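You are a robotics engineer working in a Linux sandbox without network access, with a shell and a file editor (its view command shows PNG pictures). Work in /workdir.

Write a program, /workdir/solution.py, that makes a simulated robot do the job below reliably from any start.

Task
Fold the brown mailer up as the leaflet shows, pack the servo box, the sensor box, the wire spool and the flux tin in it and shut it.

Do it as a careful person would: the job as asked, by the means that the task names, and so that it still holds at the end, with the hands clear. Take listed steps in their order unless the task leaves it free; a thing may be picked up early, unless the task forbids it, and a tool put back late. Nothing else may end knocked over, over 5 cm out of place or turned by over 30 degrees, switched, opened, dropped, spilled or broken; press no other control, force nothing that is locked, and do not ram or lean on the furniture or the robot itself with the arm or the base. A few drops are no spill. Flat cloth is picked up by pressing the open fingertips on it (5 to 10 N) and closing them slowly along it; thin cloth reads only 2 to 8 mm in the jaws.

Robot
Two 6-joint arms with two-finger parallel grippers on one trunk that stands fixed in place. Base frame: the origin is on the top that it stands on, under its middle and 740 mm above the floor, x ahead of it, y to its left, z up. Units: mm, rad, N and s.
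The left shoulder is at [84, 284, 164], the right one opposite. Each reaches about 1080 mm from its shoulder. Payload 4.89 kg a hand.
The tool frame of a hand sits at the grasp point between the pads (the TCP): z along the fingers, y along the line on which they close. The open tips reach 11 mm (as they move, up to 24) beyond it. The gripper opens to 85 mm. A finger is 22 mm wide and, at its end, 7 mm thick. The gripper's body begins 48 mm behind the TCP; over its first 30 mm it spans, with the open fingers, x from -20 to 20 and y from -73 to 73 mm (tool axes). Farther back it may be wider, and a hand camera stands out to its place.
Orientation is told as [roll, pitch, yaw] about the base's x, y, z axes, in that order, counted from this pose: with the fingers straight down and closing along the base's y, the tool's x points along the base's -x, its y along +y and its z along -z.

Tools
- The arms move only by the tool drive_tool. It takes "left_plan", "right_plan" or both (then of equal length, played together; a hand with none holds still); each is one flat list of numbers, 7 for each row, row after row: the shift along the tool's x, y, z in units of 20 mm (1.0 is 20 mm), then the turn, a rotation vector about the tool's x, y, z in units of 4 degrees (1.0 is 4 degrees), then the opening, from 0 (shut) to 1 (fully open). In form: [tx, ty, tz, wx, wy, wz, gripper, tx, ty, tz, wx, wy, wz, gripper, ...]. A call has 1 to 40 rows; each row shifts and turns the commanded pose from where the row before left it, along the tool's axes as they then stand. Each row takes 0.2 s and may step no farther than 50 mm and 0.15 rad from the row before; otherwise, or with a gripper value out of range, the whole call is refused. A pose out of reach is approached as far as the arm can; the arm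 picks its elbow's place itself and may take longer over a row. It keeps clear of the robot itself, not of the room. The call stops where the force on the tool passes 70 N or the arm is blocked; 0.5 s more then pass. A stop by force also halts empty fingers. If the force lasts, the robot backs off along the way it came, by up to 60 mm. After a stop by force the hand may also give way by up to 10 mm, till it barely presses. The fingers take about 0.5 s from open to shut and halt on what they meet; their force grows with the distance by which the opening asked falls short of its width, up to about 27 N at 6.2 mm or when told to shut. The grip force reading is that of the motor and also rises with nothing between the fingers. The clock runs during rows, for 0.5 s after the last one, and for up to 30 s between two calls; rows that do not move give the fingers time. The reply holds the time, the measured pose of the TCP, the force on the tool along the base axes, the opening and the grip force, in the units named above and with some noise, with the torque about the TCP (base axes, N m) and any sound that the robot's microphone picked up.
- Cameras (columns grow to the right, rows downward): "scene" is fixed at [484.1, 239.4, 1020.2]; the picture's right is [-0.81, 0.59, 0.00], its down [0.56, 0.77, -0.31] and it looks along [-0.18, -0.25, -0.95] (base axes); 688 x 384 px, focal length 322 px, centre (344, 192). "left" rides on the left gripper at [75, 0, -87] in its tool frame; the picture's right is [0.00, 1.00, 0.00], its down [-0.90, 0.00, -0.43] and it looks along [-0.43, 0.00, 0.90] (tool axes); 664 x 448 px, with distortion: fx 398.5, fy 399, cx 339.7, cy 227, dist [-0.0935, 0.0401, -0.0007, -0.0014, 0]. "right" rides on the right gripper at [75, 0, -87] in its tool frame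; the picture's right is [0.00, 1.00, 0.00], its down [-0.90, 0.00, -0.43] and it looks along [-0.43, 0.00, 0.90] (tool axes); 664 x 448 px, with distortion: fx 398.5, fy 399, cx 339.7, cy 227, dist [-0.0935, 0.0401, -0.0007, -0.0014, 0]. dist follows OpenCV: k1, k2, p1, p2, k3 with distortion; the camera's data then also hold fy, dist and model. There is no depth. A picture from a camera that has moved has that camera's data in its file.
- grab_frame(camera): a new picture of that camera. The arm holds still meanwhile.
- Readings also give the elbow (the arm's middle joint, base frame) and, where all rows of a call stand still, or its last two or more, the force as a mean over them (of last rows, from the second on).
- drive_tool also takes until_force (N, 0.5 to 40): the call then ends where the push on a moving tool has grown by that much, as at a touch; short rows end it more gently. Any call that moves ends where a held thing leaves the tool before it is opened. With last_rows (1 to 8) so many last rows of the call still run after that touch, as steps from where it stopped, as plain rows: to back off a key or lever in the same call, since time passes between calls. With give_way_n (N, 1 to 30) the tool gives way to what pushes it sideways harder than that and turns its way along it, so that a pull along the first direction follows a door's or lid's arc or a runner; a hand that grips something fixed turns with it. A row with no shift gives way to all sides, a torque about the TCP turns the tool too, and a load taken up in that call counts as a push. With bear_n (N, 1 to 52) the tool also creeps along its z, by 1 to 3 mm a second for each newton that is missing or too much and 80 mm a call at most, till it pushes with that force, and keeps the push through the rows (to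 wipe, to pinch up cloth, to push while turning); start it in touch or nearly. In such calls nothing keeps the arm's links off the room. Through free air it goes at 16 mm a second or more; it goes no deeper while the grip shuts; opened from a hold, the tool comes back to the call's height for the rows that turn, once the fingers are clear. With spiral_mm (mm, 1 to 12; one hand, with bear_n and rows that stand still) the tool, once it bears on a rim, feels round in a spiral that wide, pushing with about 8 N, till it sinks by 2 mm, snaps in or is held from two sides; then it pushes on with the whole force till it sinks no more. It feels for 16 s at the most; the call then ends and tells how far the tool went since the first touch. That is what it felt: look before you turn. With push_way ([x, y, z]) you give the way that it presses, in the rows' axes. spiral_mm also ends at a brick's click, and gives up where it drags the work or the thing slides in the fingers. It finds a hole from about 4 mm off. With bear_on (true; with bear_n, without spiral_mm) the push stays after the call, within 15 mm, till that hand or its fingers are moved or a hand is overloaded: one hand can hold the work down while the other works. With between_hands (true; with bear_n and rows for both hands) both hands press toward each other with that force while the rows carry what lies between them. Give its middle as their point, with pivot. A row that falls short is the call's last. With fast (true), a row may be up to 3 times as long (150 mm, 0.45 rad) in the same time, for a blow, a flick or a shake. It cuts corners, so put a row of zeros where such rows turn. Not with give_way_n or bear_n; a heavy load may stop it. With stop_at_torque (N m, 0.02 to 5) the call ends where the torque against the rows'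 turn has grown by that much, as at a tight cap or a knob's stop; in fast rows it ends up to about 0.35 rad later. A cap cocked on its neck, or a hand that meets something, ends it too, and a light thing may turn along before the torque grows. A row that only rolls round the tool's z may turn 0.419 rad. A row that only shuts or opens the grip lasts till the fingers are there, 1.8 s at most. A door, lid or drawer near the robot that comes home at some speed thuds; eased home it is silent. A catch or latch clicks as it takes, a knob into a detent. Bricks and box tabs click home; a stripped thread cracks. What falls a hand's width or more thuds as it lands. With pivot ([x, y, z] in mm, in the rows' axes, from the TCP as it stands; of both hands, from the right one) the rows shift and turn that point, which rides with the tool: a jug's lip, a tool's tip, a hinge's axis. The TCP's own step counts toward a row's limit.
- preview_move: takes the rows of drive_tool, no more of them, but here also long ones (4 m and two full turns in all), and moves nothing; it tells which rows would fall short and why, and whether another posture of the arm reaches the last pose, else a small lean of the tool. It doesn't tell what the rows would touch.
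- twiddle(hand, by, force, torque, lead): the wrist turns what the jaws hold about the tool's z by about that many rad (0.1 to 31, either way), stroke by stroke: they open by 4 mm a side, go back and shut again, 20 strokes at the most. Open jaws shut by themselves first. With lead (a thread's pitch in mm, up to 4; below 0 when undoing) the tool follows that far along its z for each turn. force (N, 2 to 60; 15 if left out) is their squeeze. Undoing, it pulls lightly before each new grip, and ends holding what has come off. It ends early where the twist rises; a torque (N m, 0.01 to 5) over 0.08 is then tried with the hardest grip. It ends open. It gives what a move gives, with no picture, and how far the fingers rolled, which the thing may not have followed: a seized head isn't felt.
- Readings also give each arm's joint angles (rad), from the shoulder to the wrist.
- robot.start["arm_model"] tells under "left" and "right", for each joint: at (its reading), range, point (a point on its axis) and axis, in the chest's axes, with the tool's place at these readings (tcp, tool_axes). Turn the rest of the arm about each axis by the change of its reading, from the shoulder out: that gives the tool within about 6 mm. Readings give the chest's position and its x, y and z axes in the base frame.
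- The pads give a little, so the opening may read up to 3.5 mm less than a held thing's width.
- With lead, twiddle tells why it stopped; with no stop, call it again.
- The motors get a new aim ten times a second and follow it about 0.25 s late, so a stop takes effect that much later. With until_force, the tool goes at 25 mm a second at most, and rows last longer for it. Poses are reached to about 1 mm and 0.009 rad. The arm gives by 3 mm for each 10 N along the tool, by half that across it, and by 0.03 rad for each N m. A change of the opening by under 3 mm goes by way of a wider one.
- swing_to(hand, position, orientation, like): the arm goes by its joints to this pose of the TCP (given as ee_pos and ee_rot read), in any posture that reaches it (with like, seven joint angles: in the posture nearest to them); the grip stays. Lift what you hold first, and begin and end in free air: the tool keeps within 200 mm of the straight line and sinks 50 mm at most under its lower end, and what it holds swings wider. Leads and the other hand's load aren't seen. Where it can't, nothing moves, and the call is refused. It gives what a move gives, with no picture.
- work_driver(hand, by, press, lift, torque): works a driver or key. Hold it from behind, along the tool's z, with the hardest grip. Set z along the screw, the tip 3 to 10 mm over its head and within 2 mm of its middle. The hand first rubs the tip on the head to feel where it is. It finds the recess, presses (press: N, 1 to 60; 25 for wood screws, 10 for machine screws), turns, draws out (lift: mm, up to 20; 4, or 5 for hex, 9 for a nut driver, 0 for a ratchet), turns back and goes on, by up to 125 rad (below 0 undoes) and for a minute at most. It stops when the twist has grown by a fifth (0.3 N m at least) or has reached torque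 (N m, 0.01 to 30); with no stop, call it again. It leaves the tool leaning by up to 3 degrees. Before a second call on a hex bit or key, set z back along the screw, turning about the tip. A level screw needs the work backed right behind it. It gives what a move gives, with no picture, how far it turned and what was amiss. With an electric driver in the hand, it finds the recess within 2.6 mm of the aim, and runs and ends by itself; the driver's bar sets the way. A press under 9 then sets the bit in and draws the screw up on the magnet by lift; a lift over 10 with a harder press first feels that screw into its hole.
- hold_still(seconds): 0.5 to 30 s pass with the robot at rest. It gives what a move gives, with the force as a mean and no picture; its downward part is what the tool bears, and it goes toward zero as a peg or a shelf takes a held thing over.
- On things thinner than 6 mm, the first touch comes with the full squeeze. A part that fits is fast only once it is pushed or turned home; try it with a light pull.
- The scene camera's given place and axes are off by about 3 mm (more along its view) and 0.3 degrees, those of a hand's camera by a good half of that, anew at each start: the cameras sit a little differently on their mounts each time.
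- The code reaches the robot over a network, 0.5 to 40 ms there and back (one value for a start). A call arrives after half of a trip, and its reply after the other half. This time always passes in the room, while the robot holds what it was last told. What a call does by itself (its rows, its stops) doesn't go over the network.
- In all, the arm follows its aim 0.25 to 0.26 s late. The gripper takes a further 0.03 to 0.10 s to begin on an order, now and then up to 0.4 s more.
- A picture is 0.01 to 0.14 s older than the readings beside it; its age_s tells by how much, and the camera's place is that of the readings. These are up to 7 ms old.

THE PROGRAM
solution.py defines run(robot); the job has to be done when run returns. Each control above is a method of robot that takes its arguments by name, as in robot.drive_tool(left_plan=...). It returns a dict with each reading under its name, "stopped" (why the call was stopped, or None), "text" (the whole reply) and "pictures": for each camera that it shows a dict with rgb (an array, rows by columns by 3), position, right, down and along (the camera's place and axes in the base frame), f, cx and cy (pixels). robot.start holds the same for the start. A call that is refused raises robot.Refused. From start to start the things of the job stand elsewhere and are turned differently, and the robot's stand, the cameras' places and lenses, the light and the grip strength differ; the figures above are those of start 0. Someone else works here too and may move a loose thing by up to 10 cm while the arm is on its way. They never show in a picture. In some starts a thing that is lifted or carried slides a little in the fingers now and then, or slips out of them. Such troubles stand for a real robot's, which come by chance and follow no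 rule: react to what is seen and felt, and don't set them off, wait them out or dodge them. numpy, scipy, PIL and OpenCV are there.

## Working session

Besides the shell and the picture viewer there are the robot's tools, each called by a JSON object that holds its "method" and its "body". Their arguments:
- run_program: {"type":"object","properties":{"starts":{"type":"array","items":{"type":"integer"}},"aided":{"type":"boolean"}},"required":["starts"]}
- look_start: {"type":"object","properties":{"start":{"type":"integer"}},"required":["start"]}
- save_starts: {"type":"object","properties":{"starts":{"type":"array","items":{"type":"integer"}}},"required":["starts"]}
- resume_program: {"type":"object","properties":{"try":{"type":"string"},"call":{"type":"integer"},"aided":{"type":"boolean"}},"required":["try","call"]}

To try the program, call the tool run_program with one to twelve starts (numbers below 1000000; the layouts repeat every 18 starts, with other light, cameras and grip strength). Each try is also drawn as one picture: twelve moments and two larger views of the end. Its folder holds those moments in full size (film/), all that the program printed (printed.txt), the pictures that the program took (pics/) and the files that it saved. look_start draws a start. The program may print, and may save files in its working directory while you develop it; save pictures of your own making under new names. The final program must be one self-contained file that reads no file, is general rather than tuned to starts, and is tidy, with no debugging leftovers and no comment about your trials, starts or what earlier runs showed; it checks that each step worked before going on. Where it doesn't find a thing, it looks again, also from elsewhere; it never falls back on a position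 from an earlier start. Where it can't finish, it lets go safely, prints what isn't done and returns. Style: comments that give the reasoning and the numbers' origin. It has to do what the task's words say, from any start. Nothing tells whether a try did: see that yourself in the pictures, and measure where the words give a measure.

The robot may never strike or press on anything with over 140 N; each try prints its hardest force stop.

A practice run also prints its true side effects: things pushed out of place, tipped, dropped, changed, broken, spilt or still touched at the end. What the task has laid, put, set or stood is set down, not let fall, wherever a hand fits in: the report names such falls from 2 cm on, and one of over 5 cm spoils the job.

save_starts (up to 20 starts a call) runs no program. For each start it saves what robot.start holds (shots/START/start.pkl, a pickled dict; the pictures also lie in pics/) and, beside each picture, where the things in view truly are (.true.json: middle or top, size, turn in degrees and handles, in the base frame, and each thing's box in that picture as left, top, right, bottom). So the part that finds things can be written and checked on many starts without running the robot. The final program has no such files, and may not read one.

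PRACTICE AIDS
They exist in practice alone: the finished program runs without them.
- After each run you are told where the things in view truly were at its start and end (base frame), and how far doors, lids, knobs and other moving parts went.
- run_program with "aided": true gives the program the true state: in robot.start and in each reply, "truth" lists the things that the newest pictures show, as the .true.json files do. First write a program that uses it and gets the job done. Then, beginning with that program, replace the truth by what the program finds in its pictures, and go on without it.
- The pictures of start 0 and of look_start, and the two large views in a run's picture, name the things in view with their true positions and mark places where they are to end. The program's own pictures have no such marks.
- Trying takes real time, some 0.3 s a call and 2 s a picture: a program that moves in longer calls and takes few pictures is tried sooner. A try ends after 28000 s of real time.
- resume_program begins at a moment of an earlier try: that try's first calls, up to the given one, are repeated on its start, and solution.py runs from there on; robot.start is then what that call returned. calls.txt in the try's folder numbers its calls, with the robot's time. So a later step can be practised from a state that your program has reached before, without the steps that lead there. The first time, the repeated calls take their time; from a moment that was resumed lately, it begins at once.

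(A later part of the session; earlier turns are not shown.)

```bash
cd /workdir && head -c 17500 src/60_moves.py
```

```text
# ---------------------------------------------------------------------------- moves
TIP = np.array([11.0, 4.7, 23.8])  # half width, half thickness and reach of the shut fingertips


# A crease that is held for some seconds keeps this share of its bend and springs back by the rest.
SET_SHARE = 0.59
GRIP_HEIGHT = 5.0  # of the fingertips above the foot of a thing that they pick up


class Move:
    """One way for one hand to do a piece of work, as key poses in the mailer's frame. It comes
    in from free air at the first key and is back in free air at the last.

    A key is (position, axes, folds): folds are the crease angles that the mailer has then."""

    def __init__(self, keys, opening=0.0, touches=(), cost=0.0, clamps=False, **details):
        self.p, self.R = np.array([k[0] for k in keys]), np.array([k[1] for k in keys])
        self.folds = [k[2] for k in keys]
        self.openings = np.broadcast_to(opening, len(keys))
        self.opening, self.touches, self.cost, self.clamps = self.openings.max(), touches, cost, clamps
        self.snug = 0.0  # how much the gripper's balls overstate it in a place where it is known to fit
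        self.newtons = 7.0  # about how hard it pushes
        self.entry = self.p, self.R  # differs for a hold that moves its panel once it has it
        self.__dict__.update(details)

    def poses(self, mailer, entering=False):
        return list(zip(*mailer.to_base(*(self.entry if entering else (self.p, self.R)))))


def card_slack(slabs, p, R, opening, touches=()):
    """By how much a gripper keeps more than its due gap from the card and the table. Its pads
    are left out for the panels that they are meant to touch, and for those that lie flat."""
    balls, radii = place_gripper(p, R, opening)
    raised = {name: slab for name, slab in slabs.items() if slab.corners()[:, 2].max() > CARD}
    free = [slab for name, slab in raised.items() if name not in touches]
    touched = [slab for name, slab in raised.items() if name in touches]
    heights = balls[..., 2] - radii
    return np.minimum.reduce([slab_gap(free, balls, radii) - CARD_GAP,
                              slab_gap(touched, balls[..., PAD_BALLS:, :], radii[PAD_BALLS:]),
                              heights[..., PAD_BALLS:].min(-1) - CARD - CARD_GAP,
                              10 * (heights.min(-1) + 1.5)])


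def tip_against(R, point, way, opening=0.0, finger=0):
    """The TCP position at which the fingertips, pushing that way, just touch a point: both of
    them shut, or one (at plus or minus y) of the open hand."""
    along, half = R.T[:2] @ way, TIP[:2] / [1, 1 + abs(finger)]
    corner = R[:, :2] @ (half * np.tanh(4 * along))
    corner += way * (half @ np.abs(along) - corner @ way)
    return point - corner - R @ [0, finger * (opening / 2 + half[1]), tip_reach(opening)]


def flap_tool(outward, lean=0.0, sideways=0.0, spin=0.0):
    """Tool axes for work on a flap: the flat side of the fingers faces the flap, the wrist
    leans away from it and sideways along its crease."""
    out = heading(outward)
    return turn(np.cross(EZ, out), lean) @ turn(out, sideways) @ tool_axes(outward + spin)


def pushing(folds, slab, way, edge, R, overlap, rides, *finger):
    """The key at which the fingers push a panel at the point edge of its free rim, reaching
    past the rim by overlap. If the rim rides on fingers that stand steeper than the panel,
    the overlap is taken along them."""
    rim, inward = slab.at(*edge, -CARD / 2), slab.axes[:, 2]
    along = slab.axes[:, :2] @ way
    if rides and R[:, 2] @ inward < 0:
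        across = np.cross(along, inward)
        along = -unit(R[:, 2] - across * (R[:, 2] @ across))
        inward = np.cross(across, along)
    return tip_against(R, rim - overlap * along, inward, *finger), R, folds


def backed_off(key, by, folds=None):
    """The key moved by a vector, or by a distance back along the fingers."""
    p, R, own = key
    return p + (by if np.ndim(by) else -by * R[:, 2]), R, folds or own


def pressing(tips, R, opening, cost, folds=None, touches=()):
    key = tips - tip_reach(opening) * R[:, 2], R, folds
    above = backed_off(key, 8 * EZ)
    return Move([backed_off(above, 90), backed_off(above, 30), above, key], opening, touches, cost)


def presses(name, xs, ys, opening):
    """Ways to hold the blank by pressing a panel on the table with both fingertips, which are
    spread so that it cannot swivel round them."""
    moves, panel = [], fold_up(FLAT)[name]
    for x, y, side, lean in itertools.product(xs, ys, range(0, 360, 30), (0, 15, -15, 28, -28, 40, -40)):
        R = tool_axes(side, lean, side)
        tips = np.array([x, y, CARD + TIP[0] * abs(np.sin(np.radians(lean)))])
        both = tips[:2] + np.outer(SIDES, R[:2, 1]) * opening / 2
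        if (both @ panel.normals.T - panel.offsets).max() < -12:
            moves.append(pressing(tips, R, opening, abs(lean) / 20))
    return moves


def clamps(points, along, opening, leans=(0, 15, 30, -15, -30)):
    """Ways to hold the mailer by gripping an upright wall that runs along a heading, with the fingertips
    at one of some points."""
    moves = []
    for point, camera, lean in itertools.product(points, (0, 180), leans):
        R = tool_axes(along + camera, lean, along)
        key = point - TIP[2] * R[:, 2], R, None
        moves.append(Move([backed_off(key, 100), backed_off(key, 55), backed_off(key, 15), key], opening,
                          cost=abs(lean) / 25, clamps=True))
    return moves


def ear_clamps(folds, s):
    """The back wall sags under the lid, and then its ears stand too high for a side flap to be rolled over
    them. These holds take it by one ear and set it upright."""
    holds = clamps([(s * EAR_X, y, 24) for y in (26, 36)], 90, 24, (0, -10, -20, -30, -40))
    crease, sag = np.array([0, WALL_Y, CARD / 2]), turn(EX, folds["back"] - 90)
    for hold in holds:
        hold.entry = crease + (hold.p - crease) @ sag.T, sag @ hold.R
    return holds


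ON_FLOOR = presses("floor", (-54, -27, 0, 27, 54), (-28, 0, 28), 54)
ON_SIDE_FLAPS = [hold for s in SIDES for hold in presses(("inner", s), (s * 185,), (-10, 10), 54)]
ON_LID = presses("lid", (-30, 0, 30), (180, 200), 54)
ON_FRONT = clamps([(x, -WALL_Y, 28) for x in (-50, -28, 28, 50)], 0, 26)
ON_DOUBLE_WALL = {s: clamps([(s * DOUBLE_WALL_X, y, 28) for y in (0, -20, 20)], 90, 36) for s in SIDES}


def picks(folds, names, edges, angle, newtons):
    """Ways to start a flap that lies flat: the fingertips press on its rim, toward its crease
    (or pair of creases), and take it up by friction. The lift itself is done by feel."""
    moves, out = [], np.array([*PANELS[names[-1]][2], 0.0])
    outward, raised = np.degrees(np.arctan2(out[1], out[0])), {**folds, **{n: angle / len(names) for n in names}}
    crease = np.mean([PANELS[n][1] for n in names], 0)
    for edge, sideways, spin in itertools.product(edges, (0, 12, -12, 24, -24), (0, 180)):
        R = flap_tool(outward, 0, sideways, spin)
        low = np.array([0, 0, TIP[1] * abs(np.sin(np.radians(sideways)))]) - TIP[2] * R[:, 2] + TIP[0] * out
        start = np.array([*edge, 0.0]) + low + 6 * out + 6 * EZ, R, folds
        end = fold_up(raised)[names[-1]].at(*edge, -CARD / 2) + low, R, raised
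        free = backed_off(end, 28 * out)
        moves.append(Move([backed_off(start, 60 * EZ), start, end, free, backed_off(free, 40 * EZ)], touches=names,
                          cost=abs(sideways) / 12, angle=angle, out=out, radius=(edge - crease) @ out[:2], newtons=newtons))
    return moves


def between(folds, changes, count):
    """So many steps of folds, ending at the changed ones."""
    return [{**folds, **{name: folds[name] + t * (angle - folds[name]) for name, angle in changes.items()}}
            for t in np.arange(1, count + 1) / count]


def sweeps(stages, peak, ways, touches, rides=True, heights=None, leave=16, turn_within=1.8, opening=0.0):
    """Moves that push a flap through a list of stages, each (folds, the panel pushed, how far
    from the flap's rim), and pause at the peak one. Each way is (a point of the rim, the
    tool's axes at the start and at the peak, a cost)."""
    slabs = [fold_up(folds)[name] for folds, name, _ in stages]
    way = PANELS[stages[0][1]][2]
    first_push, last_push = slabs[0].axes[:, 2], slabs[-1].axes[:, 2]
    normals = np.array([slab.axes[:, 2] for slab in slabs])
    turned = np.r_[0, np.cumsum(length(np.diff(normals, axis=0)))]
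    turned = np.minimum(turned / min(turn_within, 0.75 * turned[peak]), 1)
    moves = []
    for edge, first, last, cost in ways:
        twist = Rotation.from_matrix(last @ first.T).as_rotvec()
        tools = Rotation.from_rotvec(turned[:, None] * twist).as_matrix() @ first
        finger = -np.sign(first[:2, 1] @ way) if opening else 0
        keys = [pushing(folds, slab, way, edge, R, overlap, rides, opening, finger)
                for (folds, _, overlap), slab, R in zip(stages, slabs, tools)]
        if heights is not None:
            keys = [(p * [1, 1, 0] + EZ * (h + TIP @ np.abs(R[2])), R, folds) for (p, R, folds), h in zip(keys, heights)]
        near = backed_off(keys[0], -16 * unit(first_push * [1, 1, 0] if first_push[2] > 0 else first_push))
        free = backed_off(keys[-1], -leave * last_push)
        moves.append(Move([backed_off(near, 60), near] + keys + [free, backed_off(free, 70)], opening, touches,
                          cost=cost, peak=peak + 2))
    return moves


def stages_of(name, overlap, folds, changes, count, last_overlap=None):
    overlaps = np.linspace(overlap, overlap if last_overlap is None else last_overlap, count + 1)[1:]
    return [(f, name, o) for f, o in zip(between(folds, changes, count), overlaps)]


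# A wall stays upright only after it was bent to 150 degrees. From 135 on its ears meet the side
# flaps and have to bend backward, which takes 11 N; the arm gives by 3 degrees' worth under that.
WALL_OVERBEND, EARS_FOULED = 153.0, -30.0


def overbent(folds, wall):
    return {**folds, wall: WALL_OVERBEND, **{(wall + " ear", s): EARS_FOULED for s in SIDES}}


def sprung_back(folds, before):
    return {name: SET_SHARE * angle if angle != before[name] else angle for name, angle in folds.items()}


def front_pushes(folds):
    """At the end the fingertips slide toward the crease, so that they press nearly straight down."""
    over, peak = {**folds, "front": 130}, overbent(folds, "front")
    there = [(folds, "front", 11)] + stages_of("front", 11, folds, over, 8) + stages_of("front", 11, over, peak, 3, 19)
    back = stages_of("front", 19, peak, sprung_back(peak, folds), 4, 11)
    ways = [((x, -WALL_Y - WALL_HEIGHT), *[flap_tool(-90, lean, sideways, spin)] * 2, abs(sideways) / 12 + abs(lean - 15) / 20)
            for x, lean, sideways, spin in itertools.product((-50, -30, 30, 50), (0, 15, 30), (0, 20, -20), (0, 180))]
    return sweeps(there + back, len(there) - 1, ways, ["front"])


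LID_STOPPED = 82.0  # how steep the lid stands while it leans on the holding hand


def _lid_raised(folds, count, angle):
    """A push on the far end of a chain of panels bends the crease with the longest lever, and the
    others only give a little."""
    loaded = {**folds, "back": folds["back"] + 12, "lid": folds["lid"] + 9, "tuck": folds["tuck"] + 4}
    return [(folds, "tuck", 15), (loaded, "tuck", 15)] + stages_of("tuck", 15, loaded, {**loaded, "back": angle}, count)


def _lid_ways(leans, spins):
    return [((x, TUCK_END), flap_tool(90, lean, sideways, spin), flap_tool(90, last_lean, sideways, spin),
             abs(sideways) / 20 + abs(x) / 40)
            for x, (lean, last_lean), sideways, spin in itertools.product((0, -35, 35), leans, (0, 20, -20), spins)]


def back_raises(folds):
    """The back wall is raised by the lid and the tuck flap on it."""
    there = _lid_raised(folds, 8, 92)
    back = stages_of("tuck", 15, there[-1][0], {**folds, "back": SET_SHARE * 92}, 4)
    return sweeps(there + back, len(there) - 1, _lid_ways(((0, 0), (12, 12), (25, 25)), (0, 180)), ["tuck", "lid"])


def back_overbends(folds):
    """The fingertips stand the lid up, slide down it and overbend the wall itself. The holding hand
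    stops the lid meanwhile, so that it is bent backward and stays out of the way from then on."""
    there = _lid_raised(folds, 3, 84)
    up, slid = there[-1][0], {**folds, "back": 96, "lid": -4}
    over = {**slid, "back": 130, "lid": LID_STOPPED - 130}
    peak = {**overbent(folds, "back"), "lid": LID_STOPPED - WALL_OVERBEND}
    rest = sprung_back(peak, folds)
    eased = {**rest, "back": 120}
    there += ([({**up, "back": 88, "lid": 6}, "lid", 58), ({**slid, "back": 92, "lid": 2}, "lid", 110), (slid, "back", 174)]
              + stages_of("back", 174, slid, over, 3) + stages_of("back", 174, over, peak, 3, 184))
    back = (stages_of("back", 184, peak, eased, 3, 174) + [(eased, "lid", 130)] + stages_of("lid", 70, eased, rest, 3))
    return sweeps(there + back, len(there) - 1, _lid_ways(((25, 38), (38, 38), (25, 46), (38, 46)), (0, 30, -30, 90, -90)),
                  ["tuck", "lid", "back"], leave=50)


def lid_stops(folds):
    """Ways to press on the floor with shut fingers so that the lid meets the hand at about that steepness."""
    holds = []
    for x, y, camera, lean, side in itertools.product((-40, 0, 40), (-21, -14, -7, 0), range(-150, 0, 30), (15, 22, 30), (-60, -90, -120)):
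        R = tool_axes(camera, lean, side)
        holds.append(pressing(np.array([x, y, CARD + TIP[:2] @ np.abs(R[2, :2])]), R, 0.0, lean / 40))
    balls = place_gripper(np.array([h.p[3] for h in holds]), np.array([h.R[3] for h in holds]), 0.0)
    gaps = [slab_gap([slabs[name] for name in ("back", "lid", "tuck")], *balls)
            for slabs in (fold_up({**folds, "back": 150, "lid": steep - 150}) for steep in LID_STOPPED + np.array([-20, -10, 0, 10]))]
    return [hold for hold, gap in zip(holds, np.transpose(gaps)) if gap[:3].min() > 0 > gap[3]]


def ear_pushes(folds, name, angle=150):
    """An ear is pushed low down and with sinking fingertips, or it would pull its wall over backward."""
    s, toward, peak = name[1], np.sign(PANELS[name][1][1]), {**folds, name: angle}
    stages = ([(folds, name, 13)] + stages_of(name, 13, folds, peak, 10)
              + stages_of(name, 13, peak, sprung_back(peak, folds), 3))
    out, inward = (0 if s > 0 else 180), -s * toward
    leans = [(lean, aside) * 2 for lean, aside in ((0, 0), (15, 0), (28, 0), (40, 0), (20, 50), (20, -50))]
    leans += [(lean, 0, 25, 45) for lean in (0, 20, 35)]
    ways = [((s * 141.5, toward * 74), tool_axes(side, lean, out + inward * aside), tool_axes(side, last_lean, out + inward * last_aside),
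             (lean + last_lean) / 60) for (lean, aside, last_lean, last_aside), side in itertools.product(leans, range(0, 360, 30))]
    return sweeps(stages, 10, ways, [name], rides=False, heights=[20] * 7 + list(np.linspace(18, 8, 7)))


ROLL_OPENING, ASTRIDE = 56.0, 34.0


def _side_raised(folds, s, count):
    outer, top, inner = ("outer", s), ("top", s), ("inner", s)
    loaded = {**folds, outer: max(folds[outer], 12) + 2, top: folds[top] + 6, inner: folds[inner] + 5}
    return [(loaded, inner, 14)] + stages_of(inner, 14, loaded, {outer: 90}, count)


def side_raises(folds, s):
    """The side flap comes up about its innermost crease till it meets the ears."""
    there = _side_raised(folds, s, 6)
    back = stages_of(("inner", s), 14, there[-1][0], sprung_back(there[-1][0], folds), 3)
    ways = [((s * INNER_END, y), *[flap_tool(90 - 90 * s, lean, s * sideways, spin) for lean in (30, last_lean)],
             abs(sideways) / 12 + abs(y) / 12)
            for y, last_lean, sideways, spin in itertools.product((0, -12), (0, 15), (0, 12, 24, -12), (0, 180))]
    return sweeps(there + back, len(there) - 1, ways, [("inner", s), ("top", s)])


def side_rolls(folds, s):
    """The inner finger of the open hand rolls the flap over the ears and down into the box. Pushed close to
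    its creases, the flap bends at the first of them as far as it can; as it sinks, the finger drags toward
    its rim, which keeps the outer wall drawn in. Then the hand stands astride the double wall."""
    top, inner = ("top", s), ("inner", s)
    there = [(folds, inner, 14)] + _side_raised(folds, s, 3)
    for changes, overlaps, count in (({top: 92, inner: 14}, (14, 28), 5), ({top: 97, inner: 56}, (28, 8), 5)):
        there += stages_of(inner, overlaps[0], there[-1][0], changes, count, overlaps[1])
    ways = [((s * INNER_END, y), *[turn(EX, sideways) @ tool_axes(camera, lean, 90 - 90 * s) for lean in (first_lean, 0)],
             abs(sideways) / 12 + abs(y) / 12)
            for y, first_lean, sideways, camera in itertools.product((0, -10), (30, 20), (0, 10, 20, -10), (90, -90))]
    moves = []
    for move in sweeps(there, len(there) - 1, ways, [], turn_within=3.3, opening=ROLL_OPENING):
        keys = list(zip(move.p, move.R, move.folds))[:move.peak + 1]
        moves.append(_with_pinch(keys, [ROLL_OPENING] * len(keys), s, move.cost, move.peak))
    return moves


def _astride(s, y, R, height, opening, wall=SIDE_X):
    """The TCP position at which the outer finger lies on the outer wall, its tip at that height."""
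    tips = np.array([s * (wall + CARD / 2 + 1 - opening / 2), y, height + TIP[0] * abs(R[2, 0])])
    return tips - tip_reach(opening) * R[:, 2]


def _with_pinch(keys, openings, s, cost, peak):
    """A roll's last keys: astride the double wall, shut on it, 
```

```bash
cd /workdir && tail -c +17501 src/60_moves.py
```

```text
rubbed down it, and pressing on its top."""
    p, R, folds = keys[-1]
    y, home = p[1] + TIP[2] * R[1, 2], {**folds, ("top", s): 90, ("inner", s): 90}
    pinch = _astride(s, y, R, 12, 11), R, home
    top = np.array([s * (DOUBLE_WALL_X - 3), y, BOX_HEIGHT + 3 + TIP[0] * abs(R[2, 0])]) - TIP[2] * R[:, 2], R, home
    tail = [(_astride(s, y, R, 12, ASTRIDE), R, folds), pinch, backed_off(pinch, -7.5 * EZ), backed_off(top, 10), top, backed_off(top, 30)]
    return Move(keys + tail, openings + [ASTRIDE, 11, ASTRIDE, ASTRIDE, 0, 0], double_wall(s), cost, peak=peak)


def side_rerolls(folds, s):
    """A side flap that has sprung out again lies over the ears like a hook. The outer finger stands the wall
    up, and the inner one takes the flap down with it."""
    outer, wide, moves = ("outer", s), 80.0, []
    stages = [folds] + between(folds, {outer: 90}, 4)
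    tops = [fold_up(f)[outer].at(s * TOP_X, 0) for f in stages]
    for y, sideways, camera in itertools.product((0, -10), (0, 10, 20, -10), (90, -90)):
        R = turn(EX, sideways) @ tool_axes(camera)
        keys = [(_astride(s, y, R, top[2] - 8, wide, abs(top[0])), R, f) for top, f in zip(tops, stages)]
        near = backed_off(keys[0], 10 * s * EX)
        keys = [backed_off(near, 70), near] + keys + [(_astride(s, y, R, tops[-1][2] - 6, ASTRIDE), R, stages[-1])]
        moves.append(_with_pinch(keys, [wide] * (len(keys) - 1) + [ASTRIDE], s, abs(sideways) / 12 + abs(y) / 12, len(keys) - 2))
    return moves


def wall_top_holds(s):
    """Ways to hold the box beside the lid's way: both fingertips press on the outer edge of a double wall."""
    holds = []
    for y, lean, camera in itertools.product((-15, 0, 15), (22, 30), (0, 180)):
        R, out = tool_axes(camera, lean, 90 - 90 * s), turn(s * EY, lean) @ (s * EX)
        holds.append(pressing(np.array([s * (SIDE_X + 0.8), y, BOX_HEIGHT - 0.7]) + 4.5 * out, R, 64.0, (lean - 22) / 10))
    return holds


def tuck_grip(folds, x, sideways, spin):
    """The key at which the fingers, coming over its rim, lie flat on the tuck flap."""
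    tuck = fold_up(folds)["tuck"]
    R = tuck.axes @ turn(EZ, sideways) @ np.column_stack([EX, EZ, -EY]) @ turn(EZ, spin)
    return tuck.at(x, TUCK_Y + 12 + TIP[0] * abs(np.sin(np.radians(sideways)))) - TIP[2] * R[:, 2], R, folds


def tuck_clamps(folds):
    """Ways to keep the lid from swinging, by gripping its tuck flap."""
    keys = [(tuck_grip(folds, x, sideways, spin), abs(sideways) / 25)
            for x, sideways, spin in itertools.product((0, -40, 40), (0, 15, -15, 30, -30), (0, 180))]
    return [Move([backed_off(key, 105), backed_off(key, 60), backed_off(key, 15), key], 48.0, cost=cost, clamps=True)
            for key, cost in keys]


WING_OVERBEND, TUCK_BEND = 158.0, 102.0


def wing_pushes(folds, s):
    """A wing slips past the double wall only if it springs back to no less than a right angle."""
    name = "wing", s
    peak = {**folds, name: WING_OVERBEND}
    stages = [(folds, name, 13)] + stages_of(name, 13, folds, peak, 10) + stages_of(name, 13, peak, sprung_back(peak, folds), 3)
    out, reclined = 90 - 90 * s, turn(EX, (folds["back"] + folds["lid"] - 90) / 2)
    ways = [((s * 132, 180), reclined @ tool_axes(side, lean, out), tool_axes(side, last_lean, out - s * aside), (lean + last_lean - 60) / 40)
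            for lean, last_lean, aside, side in itertools.product((25, 45), (35, 50), (20, 50, 80), range(0, 360, 30))]
    return sweeps(stages, 10, ways, [name], leave=22)


def tuck_bends(folds):
    """The gripped tuck flap is turned about its crease. It is not overbent: its spring is what keeps the lid shut."""
    peak = {**folds, "tuck": TUCK_BEND}
    stages = [folds] + between(folds, peak, 7) + between(peak, sprung_back(peak, folds), 3)
    moves = []
    for x, sideways, spin in itertools.product((0, -30, 30), (0, 20, -20), (0, 180)):
        keys = [tuck_grip(f, x, sideways, spin) for f in stages]
        keys = [backed_off(keys[0], 105), backed_off(keys[0], 60)] + keys + [backed_off(keys[-1], 60), backed_off(keys[-1], 90)]
        moves.append(Move(keys, [48.0] * 3 + [24.0] * (len(keys) - 3), ["tuck"], abs(sideways) / 20 + abs(x) / 40, peak=9))
    return moves


SHUT_OPENING, TUCK_ENTRY = 46.0, 119.0


def lid_sweeps(folds):
    """The front fingertip draws the lid along by its tuck flap, till the rear one bears on the lid. From there
    on the two hold the corner between them at a fixed angle and turn with it: the flap's rim clears the front
    wall only if it is bent by 104 degrees or more. Once it is in, the rear finger presses the lid down alone."""
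    start, stages, moves = folds["lid"], [], []
    corners = [(start, folds["tuck"], 12), (min(start + 14, max(start, 24)), folds["tuck"] + 10, 12)]
    corners += [(max(lid, start), *tuck) for lid, *tuck in ((25, 82, 15), (36, 100, 17), (45, TUCK_ENTRY, 17))]
    corners += [(lid, TUCK_ENTRY, 17) for lid in (54, 62, 70)]
    for first, second in zip(corners, corners[1:]):
        for lid, tuck, overlap in np.linspace(first, second, int(np.ceil(max(second[0] - first[0], 1) / 12)) + 1)[bool(stages):]:
            stages.append(({**folds, "lid": lid, "tuck": tuck}, overlap))
    closing = [({**folds, "lid": lid, "tuck": tuck}, lean) for lid, tuck, lean in ((70, 103, 25), (80, 97, 22), (90, 90, 20))]
    tucks, lids = [fold_up(f)["tuck"] for f, _ in stages], [fold_up(f)["lid"] for f, _ in closing]
    for x, sideways, camera in itertools.product((0, -25, 25), (0, 12, -12), (0, 180)):
        def tool(lean):
            return turn(EY, sideways) @ tool_axes(camera, lean, -90)
        front = -np.sign(tool(0)[1, 1])
        keys = [pushing(f, tuck, (0, 1), (x, TUCK_END), tool(max(f["lid"] - 45, 0)), overlap, False, SHUT_OPENING, front)
                for (f, overlap), tuck in zip(stages, tucks)]
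        keys += [(tip_against(tool(lean), lid.at(x, TUCK_Y - 22, -CARD / 2), lid.axes[:, 2], SHUT_OPENING, -front), tool(lean), f)
                 for (f, lean), lid in zip(closing, lids)]
        near = backed_off(keys[0], 16 * unit(tucks[0].axes[:, 2] * [0, -1, -1]))
        moves.append(Move([backed_off(near, 60), near] + keys + [backed_off(keys[-1], 60 * EZ)], SHUT_OPENING,
                          ["tuck", "lid", "front"], abs(sideways) / 12 + abs(x) / 30))
    return moves


def lid_presses(folds):
    """The shut fingertips follow the lid down, a little behind the tuck flap's crease."""
    stages = [{**folds, "lid": lid, "tuck": 90 + (90 - lid) / 2} for lid in np.linspace(min(folds["lid"], 80) - 6, 90, 5)]
    moves = []
    for camera, lean in itertools.product(range(0, 360, 45), (0, 15, -15)):
        R = tool_axes(camera, lean, camera)
        lids = [fold_up(f)["lid"] for f in stages]
        keys = [(tip_against(R, lid.at(0, TUCK_Y - 20, -CARD / 2), lid.axes[:, 2]), R, f) for lid, f in zip(lids, stages)]
        moves.append(Move([backed_off(keys[0], 50)] + keys, 0.0, ["lid", "tuck"], abs(lean) / 15))
    return moves


def stowings(folds, spot, across, width):
    """Ways to lower a thing, held GRIP_HEIGHT above its foot, to a spot of the floor, with the fingers closing along a heading."""
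    moves = []
    for camera in (across + 90, across - 90):
        key = np.array([*spot, CARD + GRIP_HEIGHT + tip_reach(width)]), tool_axes(camera), folds
        moves.append(Move([backed_off(key, 110), backed_off(key, 70), backed_off(key, 8), key], width + 7, snug=9.0))
    return moves


def tilted(p, R, s):
    """A pose that rides along as the mailer is tipped by 8 degrees to lift one side flap off the table."""
    edge, tip = np.array([-s * SIDE_X, 0, 0]), turn(-s * EY, 8)
    return edge + (p - edge) @ tip.T, tip @ R


def usable(holds, stages, leaning=()):
    """The card slack of holds that come in before some stages, stay through them and leave after them."""
    p, R = np.array([h.p for h in holds]), np.array([h.R for h in holds])
    openings, slack = np.array([h.opening for h in holds]), np.full(len(holds), 1e3)
    for folds, key in [(f, 3) for f in stages[::2]] + [(f, k) for f in (stages[-1], stages[0]) for k in (2, 1, 0)]:
        slabs = {name: slab for name, slab in fold_up(folds).items() if key < 3 or name not in leaning}
        for width in np.unique(openings):
            alive = (slack > 0) & (openings == width)
            slack[alive] = np.minimum(slack[alive], card_slack(slabs, p[alive, key], R[alive, key], width))
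    return slack


def swivel_costs(moves, holds):
    """Fingertips that only press on the blank resist about 1 N m, so they should be in line with the push."""
    def tips(some, key):
        return np.array([m.p[key] + TIP[2] * m.R[key, :, 2] for m in some])

    ways = unit((tips(moves, 2) - tips(moves, 1)) * [1, 1, 0] + 1e-6)
    torques = np.cross(ways[:, None], tips(holds, 3) - tips(moves, 2)[:, None])[..., 2] * [[m.newtons] for m in moves]
    return (torques / 600) ** 2 * [not hold.clamps for hold in holds]


class Choice:
    """Moves of one kind, with their costs and a few of their keys for a first sifting."""

    def __init__(self, moves, costs, keys):
        self.moves, self.costs, self.opening = moves, costs, max(m.opening for m in moves)
        self.p, self.R = np.array([m.p[keys] for m in moves]), np.array([m.R[keys] for m in moves])

    def sift(self, room, mailer, hand, among):
        """Rough merits (minus infinity where a move is ruled out) and the arm's balls."""
        merit, among = np.full(len(self.moves), -np.inf), np.flatnonzero(among)
        q, reach = inverse_kinematics(hand, *mailer.to_base(self.p[among], self.R[among]))
        among, q = among[reach.min(1) > 0], q[reach.min(1) > 0]
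        slack, balls, radii = room.arm_slack(hand, q, self.opening, rough=True)
        merit[among] = comfort(slack.min(1) + 3) - self.costs[among]
        return merit, dict(zip(among, balls)), radii


class Task:
    """The moves of a working hand and, if it needs one, the holds that go with them. Whatever
    does not depend on where the mailer stands is worked out here, once."""

    def __init__(self, moves, holds=(), leaning=(), tilt=0):
        self.held, self.tilt, self.work, self.holds = bool(holds), tilt, None, None
        self.stages, openings, touches = moves[0].folds, moves[0].openings, moves[0].touches
        p, R = np.array([m.p for m in moves]), np.array([m.R for m in moves])
        slack = np.full(len(moves), 1e3)
        for k, folds in enumerate(self.stages):
            alive = slack > 0
            slack[alive] = np.minimum(slack[alive], 
                                      card_slack(fold_up(folds), p[alive, k], R[alive, k], openings[k], touches) + moves[0].snug)
        keys = np.unique(np.linspace(0, len(self.stages) - 1, 5).astype(int))
        self.work = self._choice(moves, slack, keys)
        self.rims = np.array([rim_points(folds) for folds in self.stages])
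        self.swept = np.vstack(self.rims[keys])
        self.ideal = -self.work.costs.min() if self.work else -np.inf
        if holds and self.work:
            self._match_holds(holds, leaning)

    @staticmethod
    def _choice(moves, slack, keys):
        costs = np.array([m.cost for m in moves]) + np.maximum(5 - slack, 0)
        return Choice([m for m, s in zip(moves, slack) if s > 0], costs[slack > 0], keys) if slack.max() > 0 else None

    def shake(self, rng, by):
        """Blur the costs, so that a way that has failed is not chosen over and over."""
        for choice in filter(None, (self.work, self.holds)):
            choice.costs = choice.costs + rng.uniform(-by, by, len(choice.costs))

    def _match_holds(self, holds, leaning):
        self.holds = self._choice(holds, usable(holds, self.stages, leaning), [3])
        if self.holds:
            holder, radii = place_gripper(self.holds.p[:, 0], self.holds.R[:, 0], self.holds.opening, rough=True)
            worker, own = place_gripper(np.array([m.p[::2] for m in self.work.moves]),
                                        np.array([m.R[::2] for m in self.work.moves]), self.work.opening, rough=True)
            self.pair_slack = np.array([ball_gap(w.reshape(-1, 3), np.tile(own, len(w)), holder, radii)
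                                        for w in worker]) - HANDS_GAP + 3
            self.pair_costs = swivel_costs(self.work.moves, self.holds.moves)
            self.ideal = (comfort(self.pair_slack) - self.pair_costs - self.work.costs[:, None] - self.holds.costs).max()

    def staff(self, room, mailer, holding=None, hands=HANDS):
        """The best (merit, hand, move, hold) with the mailer standing so, or None. A hand that
        is already holding the mailer is gladly left where it is."""
        if not self.work or (self.held and not self.holds):
            return None
        if room.card_slack(mailer.origin + self.swept @ mailer.axes.T) < -8:
            return None
        options = [option for hand in hands for option in self._options(room, mailer, hand, holding)]
        options.sort(key=lambda option: -option[0])
        best, checked = None, {}

        def check(hand, move, rims):
            if (hand, move) not in checked:
                p, R = move.entry
                if move.clamps:
                    last = move.p[-1:], move.R[-1:]
                    p, R = (np.concatenate(a) for a in zip((p, R), tilted(*last, self.tilt), last))
                slack, q, balls, radii = room.pose_slack(hand, *mailer.to_base(p, R), move.opening)
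                links = mailer.from_base(balls[:, -len(LINK_RADII):])
                slack = np.minimum(slack, ball_gap(links, LINK_RADII, rims, np.zeros(rims.shape[-2])))
                unbroken = np.abs(np.diff(q, axis=0)).max() < 2  # no joint may wrap round its stop
                checked[hand, move] = (slack.min() if unbroken else -1), balls, radii
            return checked[hand, move]

        for rough, cost, hand, move, hold in options[:30]:
            if best and rough <= best[0] + 1:
                break
            slack, balls, radii = check(hand, move, self.rims)
            merit = comfort(slack) - cost
            if hold and slack > 0:
                hold_slack, hold_balls, hold_radii = check(OTHER[hand], hold, self.swept)
                gaps = np.r_[ball_gap(balls, radii, hold_balls[-1], hold_radii), ball_gap(balls[-1], radii, hold_balls, hold_radii)]
                merit += comfort(hold_slack) + comfort(gaps.min() - HANDS_GAP)
            if np.isfinite(merit) and (best is None or merit > best[0]):
                best = float(merit), hand, move, hold
        return best

    def _options(self, room, mailer, hand, holding):
        """The most promising (rough merit, cost, hand, move, hold) for one working hand."""
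        work, holds = self.work, self.holds
        merit, work_balls, radii = work.sift(room, mailer, hand, np.ones(len(work.moves), bool))
        if not self.held:
            return [(m, work.costs[i], hand, work.moves[i], None) for i, m in enumerate(merit) if np.isfinite(m)]
        fitting = (self.pair_slack[np.isfinite(merit)] > 0).any(0)
        if not fitting.any():
            return []
        tips = mailer.origin + (holds.p[:, 0] + 20 * holds.R[:, 0, :, 2]) @ mailer.axes.T
        hold_merit, hold_balls, _ = holds.sift(room, mailer, OTHER[hand], fitting & (room.on_table(tips) > 35))
        kept = 2.5 * np.array([holding == (OTHER[hand], h) for h in holds.moves])
        pairs = merit[:, None] + hold_merit + kept + comfort(self.pair_slack) - self.pair_costs
        best = np.argsort(-pairs, axis=None)[:200]
        rows, columns = np.unravel_index(best[np.isfinite(pairs.flat[best])], pairs.shape)
        if not len(rows):
            return []
        gaps = ball_gap(np.array([work_balls[i] for i in rows]), radii, np.array([hold_balls[j] for j in columns]), radii).min(1)
        totals = pairs[rows, columns] - comfort(self.pair_slack[rows, columns]) + comfort(gaps - HANDS_GAP + 3)
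        return [(total, work.costs[i] + holds.costs[j] + self.pair_costs[i, j] - kept[j], hand, work.moves[i], holds.moves[j])
                for total, i, j in zip(totals, rows, columns) if np.isfinite(total)]


def comfort(slack):
    """A merit for slack: none of it rules a way out, more than 15 mm brings nothing more."""
    return np.where(slack > 0, np.minimum(slack - 15, 0) / 3, -np.inf)
```

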